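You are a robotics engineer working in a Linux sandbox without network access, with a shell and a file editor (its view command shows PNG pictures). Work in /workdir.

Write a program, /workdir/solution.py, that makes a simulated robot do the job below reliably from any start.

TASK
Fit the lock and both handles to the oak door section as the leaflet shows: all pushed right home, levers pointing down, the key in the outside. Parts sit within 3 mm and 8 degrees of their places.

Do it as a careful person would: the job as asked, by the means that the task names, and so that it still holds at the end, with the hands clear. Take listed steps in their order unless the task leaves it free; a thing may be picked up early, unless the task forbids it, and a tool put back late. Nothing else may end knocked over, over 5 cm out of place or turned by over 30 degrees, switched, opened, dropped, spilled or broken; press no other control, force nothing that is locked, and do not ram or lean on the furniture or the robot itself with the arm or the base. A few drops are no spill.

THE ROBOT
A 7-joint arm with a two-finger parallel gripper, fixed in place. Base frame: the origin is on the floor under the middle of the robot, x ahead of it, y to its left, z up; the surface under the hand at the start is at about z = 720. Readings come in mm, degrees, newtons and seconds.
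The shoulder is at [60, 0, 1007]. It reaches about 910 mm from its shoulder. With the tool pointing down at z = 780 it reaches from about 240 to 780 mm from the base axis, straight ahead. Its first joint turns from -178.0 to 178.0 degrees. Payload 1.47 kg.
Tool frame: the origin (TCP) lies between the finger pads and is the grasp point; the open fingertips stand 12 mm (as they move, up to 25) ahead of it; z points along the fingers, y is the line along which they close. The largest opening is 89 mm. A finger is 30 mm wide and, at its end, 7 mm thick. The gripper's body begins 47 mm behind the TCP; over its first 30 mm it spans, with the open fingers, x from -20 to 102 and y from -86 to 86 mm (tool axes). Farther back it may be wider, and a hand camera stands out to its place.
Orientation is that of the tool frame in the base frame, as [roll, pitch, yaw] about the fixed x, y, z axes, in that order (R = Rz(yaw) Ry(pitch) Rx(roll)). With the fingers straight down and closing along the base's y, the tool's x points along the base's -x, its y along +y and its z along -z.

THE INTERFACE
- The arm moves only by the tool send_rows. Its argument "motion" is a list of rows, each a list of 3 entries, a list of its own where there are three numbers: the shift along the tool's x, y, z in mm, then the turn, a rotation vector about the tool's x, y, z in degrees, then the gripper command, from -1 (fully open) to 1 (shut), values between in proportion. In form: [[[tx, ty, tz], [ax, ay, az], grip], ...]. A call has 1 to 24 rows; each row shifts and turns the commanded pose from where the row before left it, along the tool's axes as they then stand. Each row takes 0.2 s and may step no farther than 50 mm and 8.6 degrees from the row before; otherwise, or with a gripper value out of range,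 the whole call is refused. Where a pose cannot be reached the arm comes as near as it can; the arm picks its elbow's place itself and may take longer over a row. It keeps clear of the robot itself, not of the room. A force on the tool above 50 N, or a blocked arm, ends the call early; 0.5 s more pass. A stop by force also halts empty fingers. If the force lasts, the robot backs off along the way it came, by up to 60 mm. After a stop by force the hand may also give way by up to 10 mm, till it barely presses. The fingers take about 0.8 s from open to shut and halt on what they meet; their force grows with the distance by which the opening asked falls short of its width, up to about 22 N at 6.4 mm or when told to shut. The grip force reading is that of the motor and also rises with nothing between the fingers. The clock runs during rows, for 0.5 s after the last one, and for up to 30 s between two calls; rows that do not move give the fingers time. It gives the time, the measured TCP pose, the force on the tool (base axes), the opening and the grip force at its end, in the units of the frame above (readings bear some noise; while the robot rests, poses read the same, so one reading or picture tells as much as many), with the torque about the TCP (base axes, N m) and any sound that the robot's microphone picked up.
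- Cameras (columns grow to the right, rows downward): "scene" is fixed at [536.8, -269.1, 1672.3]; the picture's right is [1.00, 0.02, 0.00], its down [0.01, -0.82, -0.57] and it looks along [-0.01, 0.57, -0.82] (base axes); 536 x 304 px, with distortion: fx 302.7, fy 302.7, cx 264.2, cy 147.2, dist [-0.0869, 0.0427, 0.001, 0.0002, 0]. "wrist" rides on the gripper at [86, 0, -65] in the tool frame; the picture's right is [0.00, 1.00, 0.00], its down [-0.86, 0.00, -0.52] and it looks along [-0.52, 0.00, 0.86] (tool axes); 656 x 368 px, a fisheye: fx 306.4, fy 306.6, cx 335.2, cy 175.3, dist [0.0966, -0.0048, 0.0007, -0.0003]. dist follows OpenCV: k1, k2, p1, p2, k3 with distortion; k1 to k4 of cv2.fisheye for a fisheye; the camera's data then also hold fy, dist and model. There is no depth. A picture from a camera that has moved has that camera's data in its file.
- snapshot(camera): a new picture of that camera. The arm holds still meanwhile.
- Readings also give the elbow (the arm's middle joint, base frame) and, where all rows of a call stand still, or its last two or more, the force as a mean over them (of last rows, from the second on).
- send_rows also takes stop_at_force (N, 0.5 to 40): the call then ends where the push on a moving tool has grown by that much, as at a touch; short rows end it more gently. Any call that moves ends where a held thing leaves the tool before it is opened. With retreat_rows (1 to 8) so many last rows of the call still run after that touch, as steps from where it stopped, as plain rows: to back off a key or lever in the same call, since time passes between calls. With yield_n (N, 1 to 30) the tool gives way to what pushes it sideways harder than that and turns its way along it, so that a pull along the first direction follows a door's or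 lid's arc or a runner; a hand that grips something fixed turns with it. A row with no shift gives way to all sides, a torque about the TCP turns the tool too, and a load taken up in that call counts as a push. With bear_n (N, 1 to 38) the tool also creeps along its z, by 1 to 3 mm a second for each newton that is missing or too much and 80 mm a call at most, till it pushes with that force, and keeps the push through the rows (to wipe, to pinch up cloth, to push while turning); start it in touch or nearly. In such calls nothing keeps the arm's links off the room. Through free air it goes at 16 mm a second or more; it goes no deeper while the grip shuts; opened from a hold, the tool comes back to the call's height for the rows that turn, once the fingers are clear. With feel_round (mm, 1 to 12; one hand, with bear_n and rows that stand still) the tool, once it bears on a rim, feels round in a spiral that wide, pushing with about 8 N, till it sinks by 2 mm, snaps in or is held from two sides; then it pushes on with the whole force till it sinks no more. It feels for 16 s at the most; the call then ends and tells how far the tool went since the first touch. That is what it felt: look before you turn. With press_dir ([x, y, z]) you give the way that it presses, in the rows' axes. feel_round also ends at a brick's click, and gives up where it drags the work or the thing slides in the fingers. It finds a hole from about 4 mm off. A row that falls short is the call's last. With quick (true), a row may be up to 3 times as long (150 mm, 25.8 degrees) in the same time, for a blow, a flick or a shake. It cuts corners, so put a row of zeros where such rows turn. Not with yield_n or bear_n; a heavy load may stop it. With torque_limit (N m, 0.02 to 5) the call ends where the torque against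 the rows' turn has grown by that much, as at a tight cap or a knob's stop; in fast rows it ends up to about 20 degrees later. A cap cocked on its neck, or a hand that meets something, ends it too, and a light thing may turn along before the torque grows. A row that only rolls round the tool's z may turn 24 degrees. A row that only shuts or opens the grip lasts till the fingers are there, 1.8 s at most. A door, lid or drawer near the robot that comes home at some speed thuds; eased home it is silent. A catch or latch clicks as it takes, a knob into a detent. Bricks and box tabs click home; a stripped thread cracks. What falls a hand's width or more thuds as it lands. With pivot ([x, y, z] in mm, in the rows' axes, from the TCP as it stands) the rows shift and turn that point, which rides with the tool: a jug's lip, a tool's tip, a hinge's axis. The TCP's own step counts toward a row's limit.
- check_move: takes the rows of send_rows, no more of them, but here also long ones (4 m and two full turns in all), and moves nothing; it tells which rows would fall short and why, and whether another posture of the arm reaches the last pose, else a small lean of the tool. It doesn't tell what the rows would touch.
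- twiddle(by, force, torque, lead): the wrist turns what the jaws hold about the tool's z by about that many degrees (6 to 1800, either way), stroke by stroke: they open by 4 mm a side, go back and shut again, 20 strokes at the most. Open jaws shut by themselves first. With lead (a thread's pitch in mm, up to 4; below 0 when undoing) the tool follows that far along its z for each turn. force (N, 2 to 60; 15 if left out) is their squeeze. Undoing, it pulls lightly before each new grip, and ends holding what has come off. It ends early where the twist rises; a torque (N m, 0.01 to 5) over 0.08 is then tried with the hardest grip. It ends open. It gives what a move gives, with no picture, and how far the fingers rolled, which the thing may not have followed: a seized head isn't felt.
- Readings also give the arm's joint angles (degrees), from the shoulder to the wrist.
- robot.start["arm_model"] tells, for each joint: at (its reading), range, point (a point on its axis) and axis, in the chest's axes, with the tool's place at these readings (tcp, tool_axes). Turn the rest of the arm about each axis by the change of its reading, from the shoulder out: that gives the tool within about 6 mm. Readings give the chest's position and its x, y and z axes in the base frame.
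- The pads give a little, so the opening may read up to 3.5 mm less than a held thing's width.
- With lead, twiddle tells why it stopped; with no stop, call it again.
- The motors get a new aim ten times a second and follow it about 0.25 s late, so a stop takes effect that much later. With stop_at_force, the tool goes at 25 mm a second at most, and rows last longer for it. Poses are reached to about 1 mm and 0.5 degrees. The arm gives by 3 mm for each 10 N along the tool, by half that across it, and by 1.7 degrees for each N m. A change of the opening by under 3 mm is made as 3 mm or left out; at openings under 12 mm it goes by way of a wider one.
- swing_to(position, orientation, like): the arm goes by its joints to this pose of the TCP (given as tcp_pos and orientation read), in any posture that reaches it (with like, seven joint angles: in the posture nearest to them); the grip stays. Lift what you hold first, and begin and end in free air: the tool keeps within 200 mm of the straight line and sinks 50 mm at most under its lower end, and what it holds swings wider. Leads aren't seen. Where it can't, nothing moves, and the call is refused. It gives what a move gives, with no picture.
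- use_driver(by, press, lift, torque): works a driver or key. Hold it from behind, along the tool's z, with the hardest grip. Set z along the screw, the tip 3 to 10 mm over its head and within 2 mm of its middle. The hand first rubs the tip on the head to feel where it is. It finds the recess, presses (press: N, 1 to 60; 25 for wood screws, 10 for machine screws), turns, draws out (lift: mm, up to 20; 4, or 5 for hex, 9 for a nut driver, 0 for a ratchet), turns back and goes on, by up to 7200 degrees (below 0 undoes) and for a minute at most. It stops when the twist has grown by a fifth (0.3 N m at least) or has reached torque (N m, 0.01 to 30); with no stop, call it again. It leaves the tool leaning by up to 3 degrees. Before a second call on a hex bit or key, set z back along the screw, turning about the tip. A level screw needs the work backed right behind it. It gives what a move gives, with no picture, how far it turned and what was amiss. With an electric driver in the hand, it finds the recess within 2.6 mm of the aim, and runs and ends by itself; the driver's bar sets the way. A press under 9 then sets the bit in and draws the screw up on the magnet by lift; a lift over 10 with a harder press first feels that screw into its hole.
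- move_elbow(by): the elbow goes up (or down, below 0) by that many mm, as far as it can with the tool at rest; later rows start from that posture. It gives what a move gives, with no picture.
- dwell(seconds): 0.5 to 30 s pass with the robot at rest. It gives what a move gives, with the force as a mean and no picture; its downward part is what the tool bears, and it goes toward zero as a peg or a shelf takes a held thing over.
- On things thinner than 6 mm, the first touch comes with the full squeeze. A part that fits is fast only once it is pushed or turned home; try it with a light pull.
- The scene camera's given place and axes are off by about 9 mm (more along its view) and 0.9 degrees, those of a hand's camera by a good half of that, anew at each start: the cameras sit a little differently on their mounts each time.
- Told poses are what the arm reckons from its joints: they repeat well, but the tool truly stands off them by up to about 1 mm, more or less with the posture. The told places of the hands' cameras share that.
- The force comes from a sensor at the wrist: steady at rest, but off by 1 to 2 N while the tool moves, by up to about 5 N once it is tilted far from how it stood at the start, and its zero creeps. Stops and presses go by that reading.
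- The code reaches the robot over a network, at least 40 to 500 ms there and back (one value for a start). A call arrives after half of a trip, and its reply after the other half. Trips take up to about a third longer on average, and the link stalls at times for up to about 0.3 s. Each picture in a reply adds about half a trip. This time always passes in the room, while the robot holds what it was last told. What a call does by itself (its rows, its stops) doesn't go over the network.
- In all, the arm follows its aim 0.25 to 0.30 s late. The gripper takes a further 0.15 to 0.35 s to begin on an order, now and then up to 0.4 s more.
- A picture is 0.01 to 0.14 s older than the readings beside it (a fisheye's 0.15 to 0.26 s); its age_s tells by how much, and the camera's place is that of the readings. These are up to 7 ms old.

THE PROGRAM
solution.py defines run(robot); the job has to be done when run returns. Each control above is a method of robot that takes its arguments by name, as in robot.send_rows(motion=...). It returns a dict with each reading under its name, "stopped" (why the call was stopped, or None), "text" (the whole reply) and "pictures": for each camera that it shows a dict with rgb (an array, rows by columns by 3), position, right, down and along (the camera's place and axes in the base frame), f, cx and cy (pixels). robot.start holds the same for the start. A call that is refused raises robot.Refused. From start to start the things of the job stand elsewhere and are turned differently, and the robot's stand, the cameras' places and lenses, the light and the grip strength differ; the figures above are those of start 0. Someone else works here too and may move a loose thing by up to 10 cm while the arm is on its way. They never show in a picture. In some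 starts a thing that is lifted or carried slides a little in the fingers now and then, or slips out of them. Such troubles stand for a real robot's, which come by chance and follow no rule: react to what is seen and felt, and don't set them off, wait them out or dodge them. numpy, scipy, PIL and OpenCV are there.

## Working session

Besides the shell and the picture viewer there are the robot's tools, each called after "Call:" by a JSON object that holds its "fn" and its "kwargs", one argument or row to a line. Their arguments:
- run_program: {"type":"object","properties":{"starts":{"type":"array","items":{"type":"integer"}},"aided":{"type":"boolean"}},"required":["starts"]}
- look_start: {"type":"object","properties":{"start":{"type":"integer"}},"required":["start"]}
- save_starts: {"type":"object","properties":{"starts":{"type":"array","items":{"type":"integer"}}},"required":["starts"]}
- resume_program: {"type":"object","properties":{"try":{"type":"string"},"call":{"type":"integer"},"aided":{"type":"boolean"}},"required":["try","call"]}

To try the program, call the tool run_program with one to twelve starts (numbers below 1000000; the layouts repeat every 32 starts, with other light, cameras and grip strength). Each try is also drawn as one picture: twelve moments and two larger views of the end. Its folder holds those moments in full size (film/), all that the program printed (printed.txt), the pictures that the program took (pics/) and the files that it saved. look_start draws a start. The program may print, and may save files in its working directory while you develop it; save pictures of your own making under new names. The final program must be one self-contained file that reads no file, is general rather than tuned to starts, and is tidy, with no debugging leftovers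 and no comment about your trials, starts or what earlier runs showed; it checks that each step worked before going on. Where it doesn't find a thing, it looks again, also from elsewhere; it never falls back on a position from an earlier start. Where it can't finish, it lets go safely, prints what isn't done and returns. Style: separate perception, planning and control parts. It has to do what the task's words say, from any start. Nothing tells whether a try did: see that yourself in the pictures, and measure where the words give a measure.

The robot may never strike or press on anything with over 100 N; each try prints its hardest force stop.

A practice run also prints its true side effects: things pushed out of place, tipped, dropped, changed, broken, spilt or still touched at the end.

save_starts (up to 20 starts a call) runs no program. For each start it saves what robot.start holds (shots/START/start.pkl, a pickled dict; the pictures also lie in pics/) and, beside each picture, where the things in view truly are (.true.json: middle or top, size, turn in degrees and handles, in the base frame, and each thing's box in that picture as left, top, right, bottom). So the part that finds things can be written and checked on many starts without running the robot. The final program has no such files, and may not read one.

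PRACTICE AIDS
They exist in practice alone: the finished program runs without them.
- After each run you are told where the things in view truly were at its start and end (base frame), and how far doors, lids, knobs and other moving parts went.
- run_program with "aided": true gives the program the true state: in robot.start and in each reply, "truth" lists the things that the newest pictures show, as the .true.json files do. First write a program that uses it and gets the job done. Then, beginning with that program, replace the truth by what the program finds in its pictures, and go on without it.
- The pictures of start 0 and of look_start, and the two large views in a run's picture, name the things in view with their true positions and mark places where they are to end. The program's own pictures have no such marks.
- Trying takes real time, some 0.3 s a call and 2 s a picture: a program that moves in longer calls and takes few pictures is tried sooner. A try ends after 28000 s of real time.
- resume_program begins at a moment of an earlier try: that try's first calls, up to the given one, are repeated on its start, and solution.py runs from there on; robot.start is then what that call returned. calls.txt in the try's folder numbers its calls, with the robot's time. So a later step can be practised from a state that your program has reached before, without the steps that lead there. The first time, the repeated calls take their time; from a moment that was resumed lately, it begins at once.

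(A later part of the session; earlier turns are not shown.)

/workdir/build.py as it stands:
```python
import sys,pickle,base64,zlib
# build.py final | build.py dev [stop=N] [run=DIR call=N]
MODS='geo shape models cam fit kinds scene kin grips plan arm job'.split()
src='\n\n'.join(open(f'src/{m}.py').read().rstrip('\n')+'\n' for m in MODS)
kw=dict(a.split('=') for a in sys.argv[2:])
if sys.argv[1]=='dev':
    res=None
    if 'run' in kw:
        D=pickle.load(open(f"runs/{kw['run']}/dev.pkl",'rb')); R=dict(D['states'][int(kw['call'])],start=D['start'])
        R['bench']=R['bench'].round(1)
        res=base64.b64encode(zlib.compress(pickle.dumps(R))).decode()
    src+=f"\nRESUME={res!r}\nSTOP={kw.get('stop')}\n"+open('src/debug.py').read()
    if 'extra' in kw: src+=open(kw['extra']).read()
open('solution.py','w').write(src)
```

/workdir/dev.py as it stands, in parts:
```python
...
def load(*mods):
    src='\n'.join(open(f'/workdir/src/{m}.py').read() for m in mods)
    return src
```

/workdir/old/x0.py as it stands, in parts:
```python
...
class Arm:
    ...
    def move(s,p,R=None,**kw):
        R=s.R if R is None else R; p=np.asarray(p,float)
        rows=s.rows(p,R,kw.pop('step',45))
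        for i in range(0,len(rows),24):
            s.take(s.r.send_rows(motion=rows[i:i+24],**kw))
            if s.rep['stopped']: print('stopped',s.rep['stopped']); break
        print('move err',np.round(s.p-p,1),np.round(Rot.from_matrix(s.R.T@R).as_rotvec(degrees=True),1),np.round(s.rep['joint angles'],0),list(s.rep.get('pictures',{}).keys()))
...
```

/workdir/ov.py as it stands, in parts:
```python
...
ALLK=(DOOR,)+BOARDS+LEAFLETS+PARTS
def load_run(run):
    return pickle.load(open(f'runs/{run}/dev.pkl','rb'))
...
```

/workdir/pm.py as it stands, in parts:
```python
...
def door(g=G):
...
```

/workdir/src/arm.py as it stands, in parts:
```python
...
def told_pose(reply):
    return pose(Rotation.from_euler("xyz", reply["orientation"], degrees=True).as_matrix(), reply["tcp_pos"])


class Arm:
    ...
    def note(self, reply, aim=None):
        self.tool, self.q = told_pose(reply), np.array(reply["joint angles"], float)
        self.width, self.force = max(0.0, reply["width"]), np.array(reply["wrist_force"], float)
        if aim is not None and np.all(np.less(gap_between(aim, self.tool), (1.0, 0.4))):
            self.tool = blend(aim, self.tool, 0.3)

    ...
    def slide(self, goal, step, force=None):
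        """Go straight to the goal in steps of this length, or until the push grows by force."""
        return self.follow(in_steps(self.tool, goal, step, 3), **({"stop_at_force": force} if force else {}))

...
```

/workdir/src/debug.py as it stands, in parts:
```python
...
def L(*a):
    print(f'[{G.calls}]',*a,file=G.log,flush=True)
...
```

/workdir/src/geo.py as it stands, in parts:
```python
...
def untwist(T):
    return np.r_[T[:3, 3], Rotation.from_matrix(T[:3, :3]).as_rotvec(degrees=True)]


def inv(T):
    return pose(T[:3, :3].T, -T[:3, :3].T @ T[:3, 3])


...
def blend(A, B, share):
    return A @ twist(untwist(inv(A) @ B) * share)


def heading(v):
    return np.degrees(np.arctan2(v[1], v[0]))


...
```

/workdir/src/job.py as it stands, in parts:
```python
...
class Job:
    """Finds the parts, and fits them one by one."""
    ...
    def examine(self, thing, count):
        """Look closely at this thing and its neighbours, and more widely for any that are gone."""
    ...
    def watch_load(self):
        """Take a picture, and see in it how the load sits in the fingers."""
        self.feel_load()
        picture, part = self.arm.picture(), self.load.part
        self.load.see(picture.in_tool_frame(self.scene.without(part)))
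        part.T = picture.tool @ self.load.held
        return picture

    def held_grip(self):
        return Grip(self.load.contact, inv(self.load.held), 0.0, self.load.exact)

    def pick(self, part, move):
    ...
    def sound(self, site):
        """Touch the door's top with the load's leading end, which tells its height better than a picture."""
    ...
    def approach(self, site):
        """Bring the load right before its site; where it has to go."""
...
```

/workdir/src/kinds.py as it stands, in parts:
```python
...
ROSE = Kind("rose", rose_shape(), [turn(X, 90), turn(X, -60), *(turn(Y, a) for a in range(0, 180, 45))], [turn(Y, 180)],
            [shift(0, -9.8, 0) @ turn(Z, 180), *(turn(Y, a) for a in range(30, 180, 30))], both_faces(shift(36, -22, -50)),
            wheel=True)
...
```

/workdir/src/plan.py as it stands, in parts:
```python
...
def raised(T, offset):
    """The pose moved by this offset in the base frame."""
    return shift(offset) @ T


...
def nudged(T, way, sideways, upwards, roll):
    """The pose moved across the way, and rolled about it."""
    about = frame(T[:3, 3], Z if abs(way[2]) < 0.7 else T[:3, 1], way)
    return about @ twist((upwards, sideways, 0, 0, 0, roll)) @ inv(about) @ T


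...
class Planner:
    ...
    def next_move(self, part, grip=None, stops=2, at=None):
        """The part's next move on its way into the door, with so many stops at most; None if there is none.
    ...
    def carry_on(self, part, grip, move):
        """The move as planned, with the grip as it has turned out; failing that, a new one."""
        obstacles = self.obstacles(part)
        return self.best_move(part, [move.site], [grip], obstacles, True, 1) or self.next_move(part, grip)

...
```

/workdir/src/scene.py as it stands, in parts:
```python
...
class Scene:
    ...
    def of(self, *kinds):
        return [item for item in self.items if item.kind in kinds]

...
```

```bash
cd /workdir && grep -v "reg \|confirm" runs/024_start0/log.txt | head -120 | cut -c1-230
```

```text
[145] == spindle at [  95. -350.   26.] clock 0 cpu 1 wall 0
[153]  review 3 cylind 0.54 d0.7/0 spindl 0.55 d1.4/13 0s
[153]  plan HOME0 c1.9 take 11/127 0.0 leave 11/92 1.8 sh40 1s
[164]  held 0.36 w8.0 [-0.1  0.2  0.  -0.1 -0.  -0.3] err [-0.8 -0.   0.1] 
[166]  held 0.37 w8.0 [-0.  -0.1 -0.1 -0.1  0.  -0. ] err [-0.7 -0.3 -0. ] 
[166]  picked F [-0.4 -0.2 -0.8]
[166]  carry HOME0 c1.7 take - leave 11/92 1.6 sh41
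[169]  held 0.43 w8.0 [ 0.   0.  -0.1  0.  -0.   0. ] err [ 0.1 -0.4  0.4] 
[182]   touch 0.6 3.22 5.4/-0.6 4.0/-0.8 4.1/-0.8 3.7/-0.5 3.7/-0.7 2.6/-0.6 2.6/-0.6 2.6/-0.5 2.5/-0.7 2.1/-0.8 1.9/-0.7 1.4/0.5
[185]  held 0.44 w8.0 [ 0.  -0.  -0.  -0.1  0.   0. ] err [-0.3 -0.  -0.8] 
[185]   aim [-0.6 -0.2 -0.2]
[187]  held 0.45 w8.0 [ 0.1 -0.  -0.1  0.  -0.   0.1] err [-0.3 -0.4 -0.7] 
[187]   aim [-0.3  0.4 -0.4]
[191]   lead 41.0 -> 40.9 F [-0.5  0.5  0.3] off [-0.3  0.4 -0.4]
[192]   touch 1.5 -0.22 7.0/2.0
[196]  push spindle 10
[210]  inspect 2 lock0 0.67 0.1(0.7) cylind0 0.48 2.1(2.0) spindl0 0.43 0.0(0.0) PROUD ['cylinder'] LOST [] 1s
[210]  push cylinder 12
[220]  inspect 2 lock0 0.67 0.1(0.7) cylind0 0.48 0.4(0.6) spindl0 0.48 -0.0(0.0) PROUD [] LOST [] 1s
[220] == keyhole plate at [ 69. 230.  33.] clock 511 cpu 6 wall 110
[229]  review 3 lock b 0.54 d0.4/0 keyhol 0.50 d0.3/3 1s
[229]  plan HOME0 c1.8 take 1/-119 0.0 leave 0/-78 1.8 sh3 3s
[242]  held 0.58 w49.5 [-0.2  0.1 -0.3  0.3 -0.8 -0. ] err [-0.3 -0.9 -0.2] 
[244]  held 0.57 w49.5 [-0.   0.2 -0.1  0.3 -0.2 -0.1] err [ 0.4 -0.1  0.4] 
[244]  picked F [-0.4 -0.2 -0.9]
[244]  plan st[-179.  360.   25.] c4.8 take - leave 2/-145 0.0 sh0 1s
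[244]  carry st[-179.  360.   25.] c4.8 take - leave 2/-145 0.0 sh0
[246]  held 0.54 w49.5 [-0.   0.1 -0.1  0.  -0.  -0.1] err [ 0.  -0.3 -0.2] 
[246]   aim [-0. -0.  0.]
[248]  held 0.53 w49.5 [-0.  -0.1  0.  -0.  -0.1 -0.1] err [ 0.  -0.3 -0.2] 
[248]   aim [ 0.  0. -0.]
[251]   lead -1.5 -> -1.3 F [-0.4  0.3 -0.5] off [ 0.  0. -0.]
[255] == keyhole plate at [-179.  360.   25.] clock 596 cpu 11 wall 171
[263]  review 3 leafle 0.53 d3.3/0 keyhol 0.03 d4.6/5 GONE lever 0.43 d3.4/0 1s
[271]  review 6 lock b 0.71 d2.7/0 leafle 0.64 d9.0/1 lever 0.44 d1.0/1 1s
[271]  found keyhol 0.45 [-225.  372.   25.] 4s
[271] SETBACK something is not where it was
[271] == keyhole plate at [  -5. -282.   33.] clock 644 cpu 19 wall 201
[279]  review 3 cylind 0.60 d0.4/0 keyhol 0.57 d0.7/1 key 0.73 d1.4/0 1s
[279]  plan HOME0 c1.8 take 0/-53 0.0 leave 0/-78 1.8 sh3 3s
[292]  held 0.35 w49.5 [-0.2  0.2 -0.2  0.2 -0.7 -0. ] err [-0.3 -0.4  0. ] 
[294]  held 0.43 w49.5 [-0.   0.1 -0.1  0.1  0.1 -0. ] err [-0.3  0.  -0.7] 
[294]  picked F [-0.3 -0.2 -0.8]
[294]  carry HOME0 c1.7 take - leave 1/-78 1.7 sh3
[296]  held 0.54 w49.5 [ 0.   0.  -0.1  0.1 -0.1 -0. ] err [-0.6  0.8 -0.6] 
[312]   touch 0.6 3.34 4.3/-0.8 4.2/-0.9 3.0/-0.8 3.2/-0.7 3.1/-0.8 1.7/-0.7 1.7/-0.9 1.6/-0.8 1.4/-0.9 1.5/-0.9 1.3/-0.9 0.4/-0.7 0.5/-0.7 0.1/-0.8 0.0/1.1
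[315]  held 0.57 w49.5 [-0.  -0.1  0.  -0.1  0.   0. ] err [-0.2 -0.4 -0.5] 
[315]   anchor [0.4 0.  0. ]
[315]   aim [ 0.8  0.2 -0.2]
[317]  held 0.56 w49.5 [-0.  -0.1  0.1  0.1  0.1  0. ] err [ 0.1 -0.3 -0.6] 
[317]   anchor [ 0.  0. -0.]
[317]   aim [ 0.   0.4 -0.2]
[320]   lead 3.0 -> 2.8 F [-0.2 -0.1 -1.1] off [ 0.   0.4 -0.2]
[327]   touch 1.5 1.28 5.7/-0.9 5.6/-1.0 5.2/-0.8 4.7/0.4 4.4/0.4 4.4/0.4 3.8/1.2
[331]  push keyhole plate 10
[343]  inspect 2 lock0 0.66 -0.3(0.7) keyhol0 0.57 -0.2(0.0) cylind0 0.51 1.0(3.4) spindl0 0.52 0.0(0.0) PROUD [] LOST [] 1s
[343] == keyhole plate at [-225.  372.   25.] clock 782 cpu 25 wall 299
[351]  review 3 lever 0.50 d1.2/1 keyhol 0.40 d0.6/3 1s
[351]  plan st[-179.  360.   25.] c6.7 take 22/-151 0.0 leave 30/-176 0.7 sh0 3s
[365]  held 0.52 w50.5 [ 0.1 -0.1 -0.1  0.3  0.9 -0.5] err [-0.1  0.5  0.3] 
[367]  held 0.57 w50.5 [-0.1 -0.1 -0.1  0.1  0.1 -0.2] err [ 0.4 -0.2  0.2] 
[367]  picked F [ 0.2 -0.4 -1.3]
[367]  carry st[-179.  360.   25.] c1.2 take - leave 29/-176 0.4 sh0
[372]  held 0.48 w50.5 [-0.1 -0.  -0.1  0.1  0.5 -0.1] err [ 0.9  0.3 -0.2] 
[372]   aim [ 0. -0.  0.]
[374]  held 0.50 w50.5 [ 0.   0.  -0.   0.1 -0.1 -0. ] err [ 0.8  0.1 -0.2] 
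[374]   aim [ 0. -0. -0.]
[377]   lead -1.5 -> -1.1 F [ 0.3 -0.4  2.8] off [ 0. -0. -0.]
[381] == keyhole plate at [-179.  360.   25.] clock 882 cpu 31 wall 369
[392]  review 3 leafle 0.53 d5.2/1 lever 0.48 d0.9/0 keyhol 0.43 d1.1/3 1s
[392]  plan HOME1 c2.1 take 23/-174 0.0 leave 0/93 1.8 sh3 2s
[406]  held 0.60 w49.5 [ 0.1  0.1 -0.4 -0.1  0.2 -0. ] err [ 0.5 -0.4 -0.3] 
[408]  held 0.59 w49.5 [ 0.  -0.2 -0.2  0.  -0.1 -0. ] err [0.6 1.2 0.4] 
[408]  picked F [-0.1 -0.3 -1.2]
[408]  carry HOME1 c2.0 take - leave 0/93 1.9 sh3
[412]  held 0.59 w49.5 [ 0.  -0.1 -0.  -0.  -0.2  0.1] err [ 0.1 -0.9 -0.1] 
[427]   touch 0.6 3.31 4.3/-1.1 3.0/-1.0 3.2/-0.9 3.2/-0.9 3.1/-1.0 3.0/-0.9 1.6/-1.0 2.5/-0.9 2.3/-1.0 1.4/-1.0 1.3/-1.0 1.3/-0.9 0.6/-0.4 0.6/1.3
[430]  held 0.58 w49.5 [-0.   0.1  0.1  0.3  0.   0. ] err [ 0.8 -0.2 -0.7] 
[430]   anchor [ 0.2  0.  -0. ]
[430]   aim [ 1.   0.  -0.3]
[432]  held 0.56 w49.5 [ 0.   0.   0.1  0.  -0.1  0. ] err [ 0.5 -0.7 -0.7] 
[432]   anchor [-0. -0.  0.]
[432]   aim [ 0.4 -0.  -0.2]
[434]   lead 4.0 -> 2.8 F [ 0.1 -0.2 -1. ] off [ 0.4 -0.  -0.2]
[440]   touch 1.5 1.11 6.5/-0.9 5.2/-0.9 5.4/-1.0 5.3/-1.1 5.3/-1.0 5.0/0.7
[444]  push keyhole plate 10
[456]  inspect 2 lock0 0.67 -0.1(0.7) cylind0 0.64 0.0(-0.1) spindl0 0.46 0.2(0.0) keyhol1 0.53 -0.2(0.2) PROUD [] LOST [] 1s
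[456] == rose at [-42. -90.  26.] clock 1036 cpu 36 wall 484
[464]  review 3 lever 0.44 d1.7/0 rose 0.43 d1.2/10 1s
[464]  plan HOME0 c2.3 take 25/36 0.3 leave 0/-80 1.6 sh3 2s
[475]  held 0.49 w49.5 [ 0.2  0.6 -0.4  0.4  0.  -0.1] err [-0.7  0.2 -0.7] 
[477]  held 0.42 w49.5 [-0.1  0.2  0.1  0.   0.   0.1] err [-0.8  0.2  0.1] 
[477]  picked F [ 0.3 -0.4 -1.3]
[477]  carry HOME0 c1.4 take - leave 0/-80 1.4 sh2
[480]  held 0.48 w49.5 [-0.  0.  0. -0.  0.  0.] err [-0.7  0.7 -0.7] 
[498]   touch 0.6 4.09 4.0/-1.0 3.8/-0.8 2.8/-0.8 2.9/-0.8 2.9/-0.9 2.9/-0.8 2.3/-0.9 2.1/-0.9 2.1/-0.9 1.7/-0.7 9.7/-1.0 1.6/-1.1 0.4/-1.0 0.1/-1.0 9.9/-1.1 9.8/-0.6 9.8/1.5
[501]  held 0.59 w49.5 [ 0.  -0.1 -0.   0.1 -0.   0. ] err [-0.3  1.1 -0.5] 
[501]   aim [-0.   0.8 -0.5]
[502]   lead 38.0 -> 38.9 F [ 0.2 -0.5 -1. ] off [-0.   0.8 -0.5]
[503]  held 0.56 w49.5 [-0.  -0.1 -0.  -0.1 -0.   0.1] err [-0.4  0.4 -0.3] 
[503]   aim [-0.2 -0.  -0.5]
[505]   lead 26.0 -> 24.8 F [ 0.1 -0.7 -1. ] off [-0.2 -0.  -0.5]
[506]   lead 2.0 -> 10.8 F [ 0.3 -1.  -0.9] off [-0.2 -0.  -0.5]
[508]  held 0.56 w49.5 [ 0.1 -0.1 -0.1 -0.2 -0.  -0. ] err [ 0.   0.5 -0.9] 
[510]   lead 2.0 -> 11.1 F [ 0.2 -1.5 -1.1] off [-0.2 -0.  -0.5]
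[512]  held 0.59 w49.5 [0.  0.4 0.2 1.1 0.  0.2] err [-0.9  0.7 -1.1] 
[514]   lead 2.0 -> 11.7 F [ 0.1 -1.4 -1. ] off [-0.2 -0.  -0.5]
[516]  held 0.59 w49.5 [ 0.   0.1  0.  -0.1 -0.   0. ] err [-0.5  0.4 -0.3] 
[518]   lead 2.2 -> 11.5 F [ 0.4 -1.5 -1.2] off [-0.2 -0.  -0.5]
[520]  held 0.58 w49.5 [ 0.  0.  0. -0. -0. -0.] err [-0.3  0.6 -0.9] 
[522]   lead 2.0 -> 11.6 F [ 0.4 -1.8 -0.9] off [-0.2 -0.  -0.5]
[524]  held 0.60 w49.5 [-0.  -0.  -0.  -0.1 -0.   0. ] err [-0.5  0.6 -0.3] 
[526]   lead 2.0 -> 11.5 F [ 0.1 -1.6 -0.9] off [-0.2 -0.  -0.5]
[528]  held 0.59 w49.5 [-0.  0.  0.  0. -0. -0.] err [-0.3  0.6 -1.2] 
[530]   lead 2.0 -> 11.4 F [ 0.4 -1.7 -0.8] off [-0.2 -0.  -0.5]
[532]  held 0.60 w49.5 [-0.  0.  0.  0.  0. -0.] err [-0.9  0.1 -0.1] 
[534]   lead 2.0 -> 11.5 F [ 0.4 -2.  -1. ] off [-0.2 -0.  -0.5]
[536]  held 0.61 w49.5 [-0.  0.  0. -0.  0.  0.] err [-0.3  0.7 -0.3] 
[538]   lead 2.0 -> 11.8 F [ 0.1 -1.8 -0.9] off [-0.2 -0.  -0.5]
[540]  held 0.59 w49.5 [-0. -0. -0.  0.  0. -0.] err [-0.5  0.7 -0.5] 
```

```bash
cd /workdir && grep -v "reg \|confirm\|held\|aim\|lead 2.0\|anchor" runs/024_start0/log.txt | sed -n '62,175p' | cut -c1-150 | sed 's/\(touch [0-9.]* [-0-9.]*\).*/\1/'; export OMP_NUM_THREADS=1; python3 oz.py 024_start0 ROSE 457-473 size=330 cols=4 R=40
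```

```text
[585]  review 3 lever 0.27 d3.0/11 rose 0.53 d3.5/3 1s
[585]  plan HOME1 c2.2 take 12/149 0.2 leave 10/92 1.6 sh3 2s
[598]  picked F [ 0.5 -0.4 -1.7]
[598]  carry HOME1 c1.7 take - leave 10/93 1.7 sh3
[616]   touch 0.6 3.12
[624]   lead 3.0 -> 12.4 F [-0.1  0.3 -1.6] off [ 0.1 -0.  -0.1]
[628]   lead 3.0 -> 11.6 F [-0.4  0.5 -1.8] off [ 0.1 -0.  -0.1]
[632]   lead 3.0 -> 12.2 F [-0.   0.3 -2. ] off [ 0.1 -0.  -0.1]
[636]   lead 3.0 -> 12.7 F [-0.1  0.1 -1.8] off [ 0.1 -0.  -0.1]
[640]   lead 3.1 -> 12.5 F [-0.1  0.5 -1.4] off [ 0.1 -0.  -0.1]
[644]   lead 3.1 -> 12.6 F [-0.1 -0.  -1.8] off [ 0.1 -0.  -0.1]
[648]   lead 3.2 -> 12.7 F [-0.1  0.1 -1.6] off [ 0.1 -0.  -0.1]
[652]   lead 3.2 -> 12.6 F [-0.2  0.2 -1.8] off [ 0.1 -0.  -0.1]
[656]   lead 3.1 -> 12.6 F [-0.2  0.4 -1.6] off [ 0.1 -0.  -0.1]
[660]   lead 3.2 -> 12.6 F [-0.4  0.3 -2.1] off [ 0.1 -0.  -0.1]
[664]   lead 3.1 -> 12.9 F [-0.3  0.4 -1.9] off [ 0.1 -0.  -0.1]
[668]   lead 3.1 -> 11.8 F [-0.1  0.4 -1.7] off [-0.6 -0.  -0.1]
[672]   lead 3.0 -> 10.6 F [-0.6 -0.9 -2.1] off [ 0.8 -0.  -0.1]
[676]   lead 3.0 -> 12.7 F [-0.5  0.5 -1.7] off [ 0.1 -0.   0.6]
[680]   lead 3.2 -> 11.5 F [-0.   0.7 -1.6] off [ 0.1 -0.  -0.8]
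[683]   lead 14.4 -> 13.5 F [-0.4 -0.7 -2.1] off [ 0.1 -0.  -0.1]
[684]   lead 3.0 -> 11.6 F [-0.5  0.2 -1.7] off [ 0.1 -0.  -0.1]
[687] SETBACK the rose does not go in
[695] == rose at [-148.  360.   24.] clock 1457 cpu 50 wall 859
[695]  route None 0s
[700]  review 2 rose 0.41 d1.6/3 0s
[700]  plan HOME0 c1.6 take 2/-7 0.0 leave 0/-80 1.6 sh3 3s
[713]  picked F [ 0.1 -0.5 -2.1]
[713]  carry HOME0 c2.1 take - leave 1/-80 2.1 sh4
[731]   touch 0.6 3.32
[735]   lead 38.0 -> 37.2 F [-0.1 -0.6 -2. ] off [-0.2  0.4 -0.5]
[739]   lead 4.0 -> 12.1 F [ 0.1 -1.6 -1.8] off [ 0.1  0.2 -0.5]
[743]   lead 4.0 -> 12.2 F [-0.1 -1.4 -1.6] off [ 0.1  0.2 -0.5]
[747]   lead 4.0 -> 12.3 F [ 0.1 -1.8 -1.6] off [ 0.1  0.2 -0.5]
[751]   lead 4.0 -> 12.1 F [-0.1 -1.7 -1.5] off [ 0.1  0.2 -0.5]
[755]   lead 4.0 -> 11.6 F [-0.1 -1.1 -1.8] off [ 0.1  0.2 -0.5]
[759]   lead 4.0 -> 12.2 F [-0.1 -1.3 -1.5] off [ 0.1  0.2 -0.5]
[763]   lead 4.0 -> 11.8 F [-0.1 -1.3 -1.8] off [ 0.1  0.2 -0.5]
[767]   lead 4.0 -> 12.3 F [ 0.1 -1.4 -1.5] off [ 0.1  0.2 -0.5]
[771]   lead 4.0 -> 11.6 F [-0.3 -1.3 -2. ] off [ 0.1  0.2 -0.5]
[775]   lead 4.0 -> 12.1 F [ 0.1 -1.6 -1.7] off [ 0.1  0.2 -0.5]
[779]   lead 4.0 -> 12.0 F [-0.2 -1.2 -1.8] off [ 0.1  0.2 -0.5]
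[783]   lead 4.0 -> 11.0 F [-0.7 -1.1 -2.7] off [ 0.8  0.2 -0.5]
[787]   lead 4.0 -> 10.9 F [-0.6 -1.5 -1.8] off [ 0.4  0.2 -0.9]
[791]   lead 4.0 -> 11.5 F [ 0.2 -1.1 -1.9] off [-1.   0.2 -0.9]
[795]   lead 4.0 -> 12.2 F [-0.1 -1.2 -1.7] off [-0.3  0.2 -0.2]
[799]   lead 4.0 -> 11.0 F [-0.1 -1.3 -1.9] off [-0.3  0.2 -1.6]
[802] SETBACK the rose does not go in
[810] == rose at [  11. -150.   25.] clock 1657 cpu 57 wall 1074
[818]  review 3 lever 0.44 d0.4/0 rose 0.43 d4.9/13 1s
[825]  review 6 leafle 0.73 d1.0/1 key 0.67 d4.5/1 lever 0.49 d1.6/0 rose 0.40 d0.1/0 3s
[825]  found cylind 0.66 [ -23. -328.   31.] 1s
[825] SETBACK something is not where it was
[825] == rose at [-148.  359.   24.] clock 1701 cpu 63 wall 1109
[835]  review 3 lock b 0.67 d1.6/0 rose 0.44 d2.1/2 1s
[835]  plan HOME0 c1.6 take 1/-7 0.0 leave 0/-80 1.6 sh3 3s
[849]  picked F [-0.1  0.1 -2.1]
[849]  carry HOME0 c1.2 take - leave 1/-80 1.2 sh2
[870]   touch 0.6 4.04
[876]   lead 38.0 -> 37.1 F [-0.1  0.2 -2. ] off [ 0.2 -0.2 -0.9]
[879]   touch 1.5 -0.36
[883]  push rose 10
[895]  inspect 2 lock0 0.65 -0.4(0.7) keyhol0 0.61 -3.2(-3.5) spindl0 0.51 -0.2(0.0) rose0 0.69 0.5(0.9) PROUD ['keyhole plate'] LOST [] 1s
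[895]  push keyhole plate 12
[907]  inspect 2 lock0 0.66 -0.4(0.7) keyhol0 0.55 -0.2(0.0) cylind0 0.57 -0.1(-0.1) spindl0 0.50 -0.1(0.0) rose0 0.69 0.5(0.9) PROUD [] LOST [] 1s
[907] == rose at [   9. -155.   25.] clock 1863 cpu 69 wall 1258
[916]  review 3 lever 0.40 d0.5/0 rose 0.40 d0.3/1 cylind 0.71 d1.5/0 1s
[916]  plan HOME1 c1.6 take 2/-2 0.0 leave 0/92 1.6 sh3 3s
[929]  picked F [-0.3  0.3 -1.9]
[929]  carry HOME1 c1.7 take - leave 1/92 1.7 sh3
[947]   touch 0.6 3.89
[955]   lead 3.0 -> 12.0 F [ 0.1  1.8 -1. ] off [ 0.1 -0.4 -0.5]
[959]   lead 3.0 -> 12.9 F [ 0.3  1.7 -1.3] off [ 0.3 -0.4  0. ]
[963]   lead 3.5 -> 11.0 F [ 0.3 -0.1 -4. ] off [ 0.3 -0.4  0. ]
[964]   lead 13.5 -> 15.4 F [ 0.1  0.6 -1.3] off [ 0.3 -0.4  0. ]
[966]   lead 15.4 -> 14.1 F [ 0.1  0.6 -1.3] off [ 0.4 -0.4 -0.5]
[968]   lead 3.0 -> 3.1 F [-0.   0.4 -0.9] off [ 0.4 -0.4 -0.5]
[971]   touch 1.5 -0.04
[975]  push rose 10
[987]  inspect 2 lock0 0.66 -0.1(0.7) cylind0 0.64 -0.2(-0.1) spindl0 0.49 -0.2(0.0) rose1 0.58 -0.2(-0.6) keyhol1 0.55 -0.0(0.2) PROUD [] LOST [] 1s
[987] == lever at [-129. -103.    9.] clock 2002 cpu 75 wall 1392
[995]  review 3 lever 0.45 d0.7/0 1s
[995]  plan st[-175. -280.  123.] c7.2 take 38/-113 1.1 leave 52/-62 0.0 sh0 1s
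[1002]  review 2 cylind 0.54 d1.1/0 0s
[1015]  picked F [-0.4  0.5 -1.5]
[1015]  carry st[-175. -280.  122.] c1.4 take - leave 52/-62 0.1 sh0
[1024]   lead -1.5 -> 1.0 F [-0.1  1.3  2.1] off [ 0.1 -0.5  0.3]
[1028] == lever at [-147. -286.   71.] clock 2109 cpu 78 wall 1475
[1036]  review 3 key 0.71 d3.5/0 lever 0.50 d1.2/1 cylind 0.56 d1.0/0 1s
[1036]  plan HOME0 c0.0 take 0/29 0.0 leave 0/-77 0.0 sh0 1s
[1049]  picked F [-0.5  0.4 -1.8]
[1049]  carry HOME0 c0.0 take - leave 1/-77 0.0 sh0
[1049]  route None 0s
[1049] SETBACK there is no free way
[1056] == lever at [-154.  203.    9.] clock 2176 cpu 80 wall 1533
[1064]  review 3 lock b 0.62 d1.8/0 lever 0.46 d3.1/11 1s
[1064]  plan st[-165. -259.  123.] c6.9 take 28/-24 0.1 leave 59/-92 0.8 sh0 1s
[1072]  review 2 lever 0.38 d1.0/1 cylind 0.54 d0.7/0 0s
[1086]  picked F [-0.5  0.2 -1.9]
[1086]  carry st[-164. -259.  122.] c2.6 take - leave 59/-92 0.8 sh0
[1095]   lead -1.5 -> 1.3 F [ 0.7  0.7 -0.1] off [-0.8  0.4 -0. ]
[1099] == lever at [-142. -278.   71.] clock 2295 cpu 84 wall 1626
[1108]  review 3 key 0.72 d1.1/0 lever 0.38 d0.8/1 lever 0.58 d1.5/0 cylind 0.56 d1.2/0 1s
[1108]  plan HOME0 c0.0 take 0/0 0.0 leave 0/-77 0.0 sh0 1s
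[1122]  picked F [-0.5  0.5 -1.6]
[1122]  carry HOME0 c0.0 take - leave 1/-77 0.0 sh0
[1122]  route None 0s
[1122] SETBACK there is no free way
[1129] == lever at [-137. -146.   62.] clock 2366 cpu 87 wall 1685
[1137]  review 3 lever 0.37 d0.6/0 1s
[1137]  plan HOME0 c0.0 take 0/-2 0.0 leave 0/-77 0.0 sh0 1s
[1150]  picked F [-0.5  0.6 -1.9]
[1150]  carry HOME0 c0.0 take - leave 0/-77 0.0 sh0
[1150]  route None 0s
```

View /workdir/ov.png

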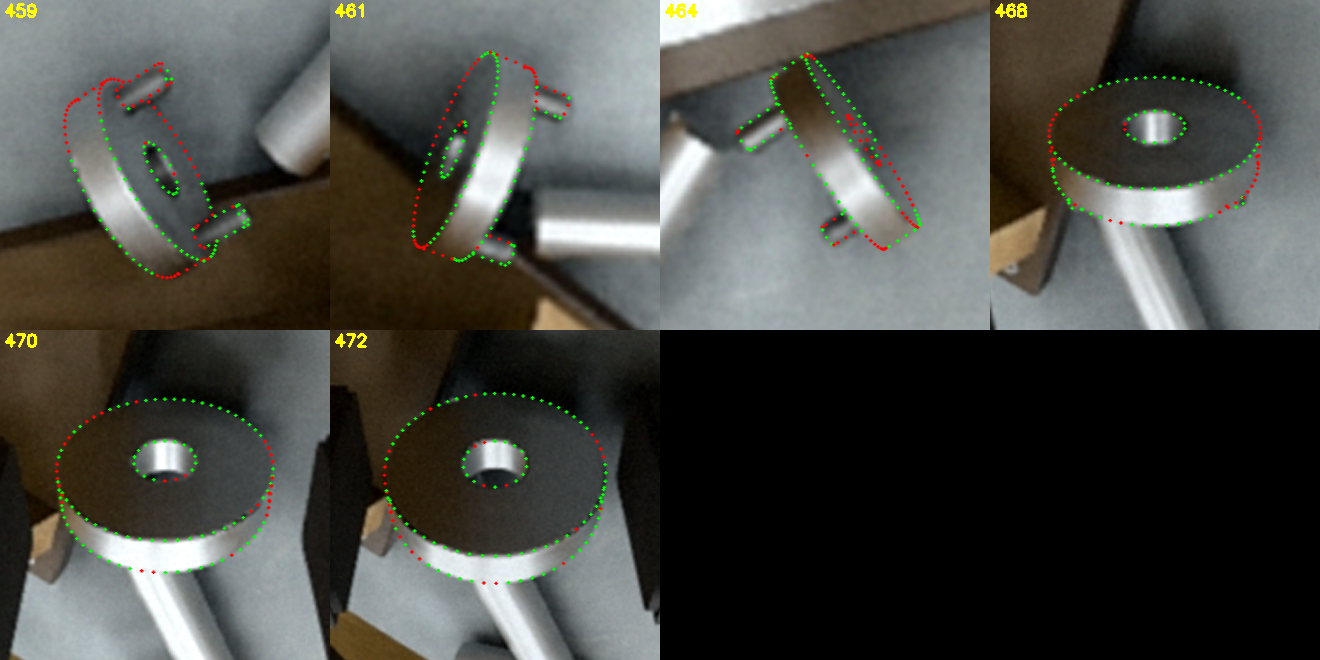

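```bash
cd /workdir && export OMP_NUM_THREADS=1 && python3 - <<'E'
from ov import *
D=load_run('024_start0')
for s in D['shots']:
    if s['held'] and ALLK[s['state']['items'][s['held'][0]][0]] is ROSE and s['call'] in list(range(470,520))+list(range(596,630))+list(range(712,745))+list(range(848,880))+list(range(928,970)):
        T=s['T']@s['held'][1]; t=min([x for x in s['truth'] if x['name']=='lever rose'],key=lambda x:np.linalg.norm(T[:3,3]-x['centre']))
        print(s['call'],'est roll %.1f pitch %.1f yaw %.1f'%(np.degrees(np.arcsin(T[2,0])),np.degrees(np.arcsin(T[2,1])),heading(T[:3,1])),'true tilt',t['tilt'],t['yaw'],t['foot_top_z'])
E
cat old/xarm.py | head -50; cat old/x1.py
```

```text
477 est roll -24.5 pitch -0.2 yaw -115.9 true tilt 24 64.0 [758.0, 823.0]
480 est roll 0.0 pitch -0.0 yaw 135.0 true tilt 1 -45.0 [927.0, 977.0]
501 est roll -0.0 pitch -0.0 yaw 134.8 true tilt 0 -45.0 [836.0, 886.0]
503 est roll 0.0 pitch -0.2 yaw 134.7 true tilt 0 -45.0 [835.0, 885.0]
508 est roll -0.1 pitch 0.2 yaw 135.0 true tilt 1 -45.0 [836.0, 886.0]
512 est roll -2.0 pitch 0.2 yaw 135.0 true tilt 1 -45.0 [836.0, 886.0]
516 est roll 1.9 pitch 0.2 yaw 135.0 true tilt 2 -45.0 [834.0, 886.0]
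598 est roll 1.8 pitch 0.1 yaw 18.1 true tilt 1 -162.0 [765.0, 815.0]
600 est roll -0.1 pitch 0.0 yaw -45.0 true tilt 1 135.0 [926.0, 977.0]
619 est roll -0.0 pitch 0.0 yaw -45.2 true tilt 1 135.0 [836.0, 886.0]
621 est roll -0.0 pitch -0.0 yaw -44.9 true tilt 1 135.0 [835.0, 885.0]
626 est roll 0.0 pitch -0.4 yaw -45.3 true tilt 1 135.0 [835.0, 886.0]
713 est roll 1.9 pitch -0.5 yaw -104.7 true tilt 0 76.0 [764.0, 814.0]
716 est roll -0.1 pitch -0.1 yaw 135.0 true tilt 2 -44.0 [927.0, 979.0]
734 est roll 0.4 pitch 0.0 yaw 134.9 true tilt 2 -44.0 [835.0, 886.0]
736 est roll -0.0 pitch 0.1 yaw 134.9 true tilt 2 -44.0 [835.0, 887.0]
741 est roll -0.1 pitch 0.0 yaw 135.2 true tilt 2 -44.0 [834.0, 886.0]
849 est roll -0.9 pitch -0.5 yaw -103.7 true tilt 1 76.0 [764.0, 814.0]
852 est roll -0.5 pitch 0.2 yaw 134.9 true tilt 1 -45.0 [926.0, 977.0]
873 est roll 0.0 pitch -0.2 yaw 134.8 true tilt 0 -45.0 [835.0, 885.0]
875 est roll 0.0 pitch 0.2 yaw 134.8 true tilt 1 -45.0 [835.0, 885.0]
929 est roll 2.0 pitch 0.1 yaw -159.4 true tilt 0 21.0 [764.0, 814.0]
932 est roll -0.1 pitch -0.1 yaw -45.1 true tilt 2 135.0 [926.0, 977.0]
950 est roll 0.0 pitch -0.0 yaw -45.1 true tilt 2 135.0 [835.0, 886.0]
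952 est roll 0.1 pitch -0.2 yaw -44.9 true tilt 2 135.0 [834.0, 885.0]
957 est roll 0.0 pitch 0.1 yaw -45.1 true tilt 2 135.0 [835.0, 886.0]
961 est roll -0.1 pitch 0.5 yaw -44.7 true tilt 2 135.0 [835.0, 886.0]
965 est roll 2.0 pitch -0.0 yaw -45.3 true tilt 1 135.0 [837.0, 887.0]
import pickle, json
CAMERA = pose(np.c_[Y, np.cross(unit([-0.517,0,0.856]),Y), unit([-0.517,0,0.856])], (86.2,0,-64.2))
class Arm:
    def __init__(s,robot):
        s.r=robot; s.g=-1.0; s.take(robot.start); s.shots=[]; s.K=Kinematics(robot.start)
    def take(s,rep):
        s.rep=rep; s.T=pose(Rotation.from_euler('xyz',rep['orientation'],degrees=True).as_matrix(),rep['tcp_pos']); s.q=np.array(rep['joint angles'])
        s.f=np.array(rep['wrist_force']); return rep
    def rows(s,path,step=45,astep=8):
        out=[];A=s.T
        for B in path:
            d,a=gap_between(A,B); n=max(1,int(np.ceil(max(d/step,a/astep))))
            P=A
            for k in range(1,n+1):
                N=blend(A,B,k/n); t=untwist(inv(P)@N); out.append([t[:3].tolist(),t[3:].tolist(),s.g]); P=N
            A=B
        return out
    def follow(s,path,step=45,astep=8,**kw):
        rows=s.rows(path,step,astep)
        for i in range(0,len(rows),24):
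            s.take(s.r.send_rows(motion=rows[i:i+24],**kw))
            if s.rep['stopped']: print('stopped',s.rep['stopped'][:60]); break
    def go(s,T,safe=1030):
        A=s.T.copy(); A[2,3]=max(A[2,3],safe); B=T.copy(); B[2,3]=max(B[2,3],safe)
        qa,oa=s.K.inverse(A,s.q); qb,ob=s.K.inverse(B); qt,ot=s.K.inverse(T,qb)
        if not ot[0]: print('no ik',np.round(T[:3,3])); return False
        n=int(np.abs(qb-qa).max()/7)+1
        P=s.K.forward(qa+(qb-qa)*np.linspace(0,1,n+1)[:,None])[0]
        P[:,2,3]=np.maximum(P[:,2,3],safe-30)
        s.follow(list(P)+[T]); 
        if gap_between(s.T,T)[0]>1.5: s.follow([T])
        print('go',np.round(T[:3,3]),np.round(gap_between(s.T,T),1),np.round(s.q),np.round(qt[0]))
        return True
    def snap(s,tag=''):
        rep=s.r.snapshot(camera='wrist'); c=dict(rep['pictures']['wrist']); c.update(T=s.T.copy(),q=s.q,tag=tag,width=s.rep['width'],truth=rep.get('truth'),force=s.f); s.shots.append(c); return c
    def save(s): pickle.dump(s.shots,open('shots.pkl','wb'))
    def grip(s,g):
        s.g=g; s.take(s.r.send_rows(motion=[[[0,0,0],[0,0,0],g]])); print('grip',g,s.rep['width'],s.rep['finger_force'])
def view(target,xdir,pitch,dist,up=10,roll=0):
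    """tool with camera side toward heading xdir; the ray 'up' degrees above the optical axis hits target, 'pitch' from vertical"""
    tilt=pitch-31.1+up
    T=frame((0,0,0),level(xdir),-Z)@turn(X,roll)@turn(Y,-tilt)
    C=T@CAMERA
    d=C[:3,:3]@np.array([0,-np.sin(np.radians(up)),np.cos(np.radians(up))])
    T[:3,3]=np.array(target)-dist*d-C[:3,3]
    return T
def tip(w): return -31+np.sqrt(55**2-(w/2-9)**2)
def opening(w): return 1-2*w/88.8
def settle(a,T,n=4):
    for k in range(n):
def run(robot):
    a=Arm(robot)
    D=pose(position=(475,326,900))@turn(Z,45.5); u=45.5
    def V(tag,t,xd,p,d,**k):
        T=view(t,xd,p,d,**k)
        if a.go(T,safe=max(960,min(1000,T[2,3]))): a.snap(tag)
    V('top',apply(D,[0,0,0]),u-90,10,230); V('top',apply(D,[0,0,0]),u-90,35,230)
    V('out',apply(D,[0,-22,-55]),u-90,50,230)
    V('out',apply(D,[0,-22,-55]),u-90,75,210)
    V('outS',apply(D,[35,-22,-55]),u-90,70,135)
    V('outC',apply(D,[-35,-22,-55]),u-90,70,135)
    V('out',apply(D,[0,-22,-70]),u-125,55,260)
    V('key',[691,36,747],-42,20,125); V('key',[691,36,747],-42,45,145)
    V('cyl',[750,84,751],-70,10,135); V('cyl',[750,84,751],-110,45,150); V('cyl',[750,84,751],130,45,170)
    V('plate',[673,125,754],-42,45,160); V('plate',[673,125,754],130,45,160)
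    V('spin',[770,146,747],-120,25,190)
    V('board',[690,90,740],-120,20,330);V('board',[690,90,740],-170,20,330)
    V('lever',[459,165,729],-60,10,200);V('lever',[459,165,729],-100,45,200)
    V('rose',[510,235,745],-45,30,170)
    V('end',apply(D,[-120,0,-60]),u+160,60,240)
    V('top',apply(D,[0,0,0]),u+90,10,230)
    V('in',apply(D,[0,22,-55]),u+90,50,230)
    V('in',apply(D,[0,22,-55]),u+90,72,200)
    V('rose',[389,368,745],170,30,170)
    V('lever',[226,367,730],100,10,200);V('lever',[226,367,730],-45,45,210)
    V('lock',[322,627,780],122,10,220);V('lock',[322,627,780],-58,50,220);V('lock',[322,627,780],122,45,220)
    V('board',[323,568,740],170,20,330);V('board',[323,568,740],-100,20,330)
    a.save()
```

```bash
cd /workdir && cat > x20.py <<'E'

class Raw:
    def __init__(s,job): s.j=job; s.T=job.arm.tool.copy()
    def to(s,T,n=1,rest=0,**k):
        P=[blend(s.T,T,i/n) for i in range(n+1)]+[T]*rest
        st=[untwist(inv(A)@B).tolist() for A,B in zip(P,P[1:])]
        s.rep=s.j.arm.robot.send_rows(motion=[[x[:3],x[3:],1.0] for x in st],**k); s.T=T
        D=s.j.scene.door.T[:3,:3]; s.F=np.array(s.rep['wrist_force'])@D; s.M=np.array(s.rep['ft_torque'])@D; s.told=told_pose(s.rep); s.e=(s.told-T)[:3,3]@D
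        return s.F
def xrun(job):
    np.set_printoptions(precision=2)
    part=min(job.scene.of(ROSE),key=lambda p:np.linalg.norm(p.centre-(510,235,745)))
    job.examine(part,3); move=job.planner.next_move(part); job.pick(part,move); move=job.planner.carry_on(part,job.held_grip(),move); site=move.site
    job.sound(site); D=job.scene.door.T[:3,:3]
    job.arm.slide(raised(job.load.touch,1.5*Z),3); r=Raw(job); T0=r.T.copy(); L('A')
    for k in list(range(0,26))+list(range(25,10,-1)):
        r.to(raised(T0,-0.1*k*Z)); L(k,r.e,r.F,r.rep['joint angles'])
    L('rest'); 
    for k in range(3): r.to(r.T); L(r.e,r.F)
    L('with rest rows')
    for k in range(12,26,2): r.to(raised(T0,-0.1*k*Z),1,2); L(k,r.e,r.F)
    r.to(raised(T0,15*Z),4); job.arm.note(r.rep,r.T)
    aim=job.approach(site); r=Raw(job); H=inv(job.load.held)
    at=lambda x,z,short,roll=0: nudged(raised(aim,D@(x,0,z)-short*site.way),site.way,0,0,roll)@H
    r.to(at(0,0,15),8); r.to(at(0,-2.4,14)); F0=r.to(r.T,1,2); L('face',F0)
    for short in np.arange(13.5,9,-0.2):
        F=r.to(at(0,-2.4,short))-F0; L(f'{short:.1f}',r.e,F)
        if abs(F[1])>6: break
    deep=short-0.2; r.to(at(0,-2.4,14))
    for z in np.arange(-1.6,1.3,0.4):
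        row=[]
        for x in np.arange(-1.2,1.7,0.4):
            F0=r.to(at(x,z,13.8)); F=r.to(at(x,z,deep),2)-F0; row.append(f'{F[0]:4.1f},{F[1]:4.1f},{F[2]:4.1f}'); r.to(at(x,z,13.8))
        L(f'z{z:4.1f}',' | '.join(row),r.e)
    job.arm.note(r.rep,r.T); job.watch_load()
Job.run=xrun
E
python3 build.py dev run=024_start0 call=456 extra=x20.py
```

```text
(no output)
```

Call:
{"fn": "resume_program", "kwargs": {
  "try": "runs/024_start0",
  "call": 456,
  "aided": true
}}

```text
start 0: the program ran to its end; ended at 1409 s after 329 calls; force stops 0; side effects: lockset rose out is still touched; picture: runs/025_start0/film.png
truly, at the start (base frame, mm): sash lock middle [322.0, 627.0, 772.0], turned -58.0 degrees; square spindle middle [792.0, 146.0, 747.0], turned -42.0 degrees; lock cylinder middle [750.0, 84.0, 751.0], turned -42.0 degrees; lever rose middle [389.0, 368.0, 745.0], turned -162.0 degrees; keyhole plate middle [364.0, 541.0, 754.0], turned -58.0 degrees; steel lever middle [226.0, 367.0, 730.0], turned 128.0 degrees; lever rose middle [510.0, 235.0, 745.0], turned 64.0 degrees; keyhole plate middle [673.0, 125.0, 754.0], turned -42.0 degrees; steel lever middle [459.0, 165.0, 729.0], turned -4.0 degrees; door key middle [691.0, 36.0, 747.0], turned -42.0 degrees; lock board middle [323.0, 568.0, 752.0], turned -58.0 degrees
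truly, at the end (base frame, mm): sash lock middle [477.0, 329.0, 879.0], turned -45.0 degrees; square spindle middle [503.0, 354.0, 860.0], turned -44.0 degrees; lock cylinder middle [451.0, 302.0, 860.0], turned -45.0 degrees; steel lever middle [226.0, 366.0, 730.0], turned 128.0 degrees; lever rose middle [533.0, 325.0, 862.0], turned -45.0 degrees; keyhole plate middle [472.0, 280.0, 859.0], turned -46.0 degrees; steel lever middle [459.0, 165.0, 729.0], turned -4.0 degrees; door key middle [691.0, 36.0, 747.0], turned -42.0 degrees; leaflet middle [823.0, 335.0, 853.0], turned -45.0 degrees; cylinder board middle [694.0, 81.0, 752.0], turned -42.0 degrees; lock board middle [323.0, 568.0, 752.0], turned -58.0 degrees
truly, parts that move: brown sample box lid flap turns from 90 (shut) to 0 (open) degrees: 0 at the start, 0 to 0 on the way, 0 at the end
```

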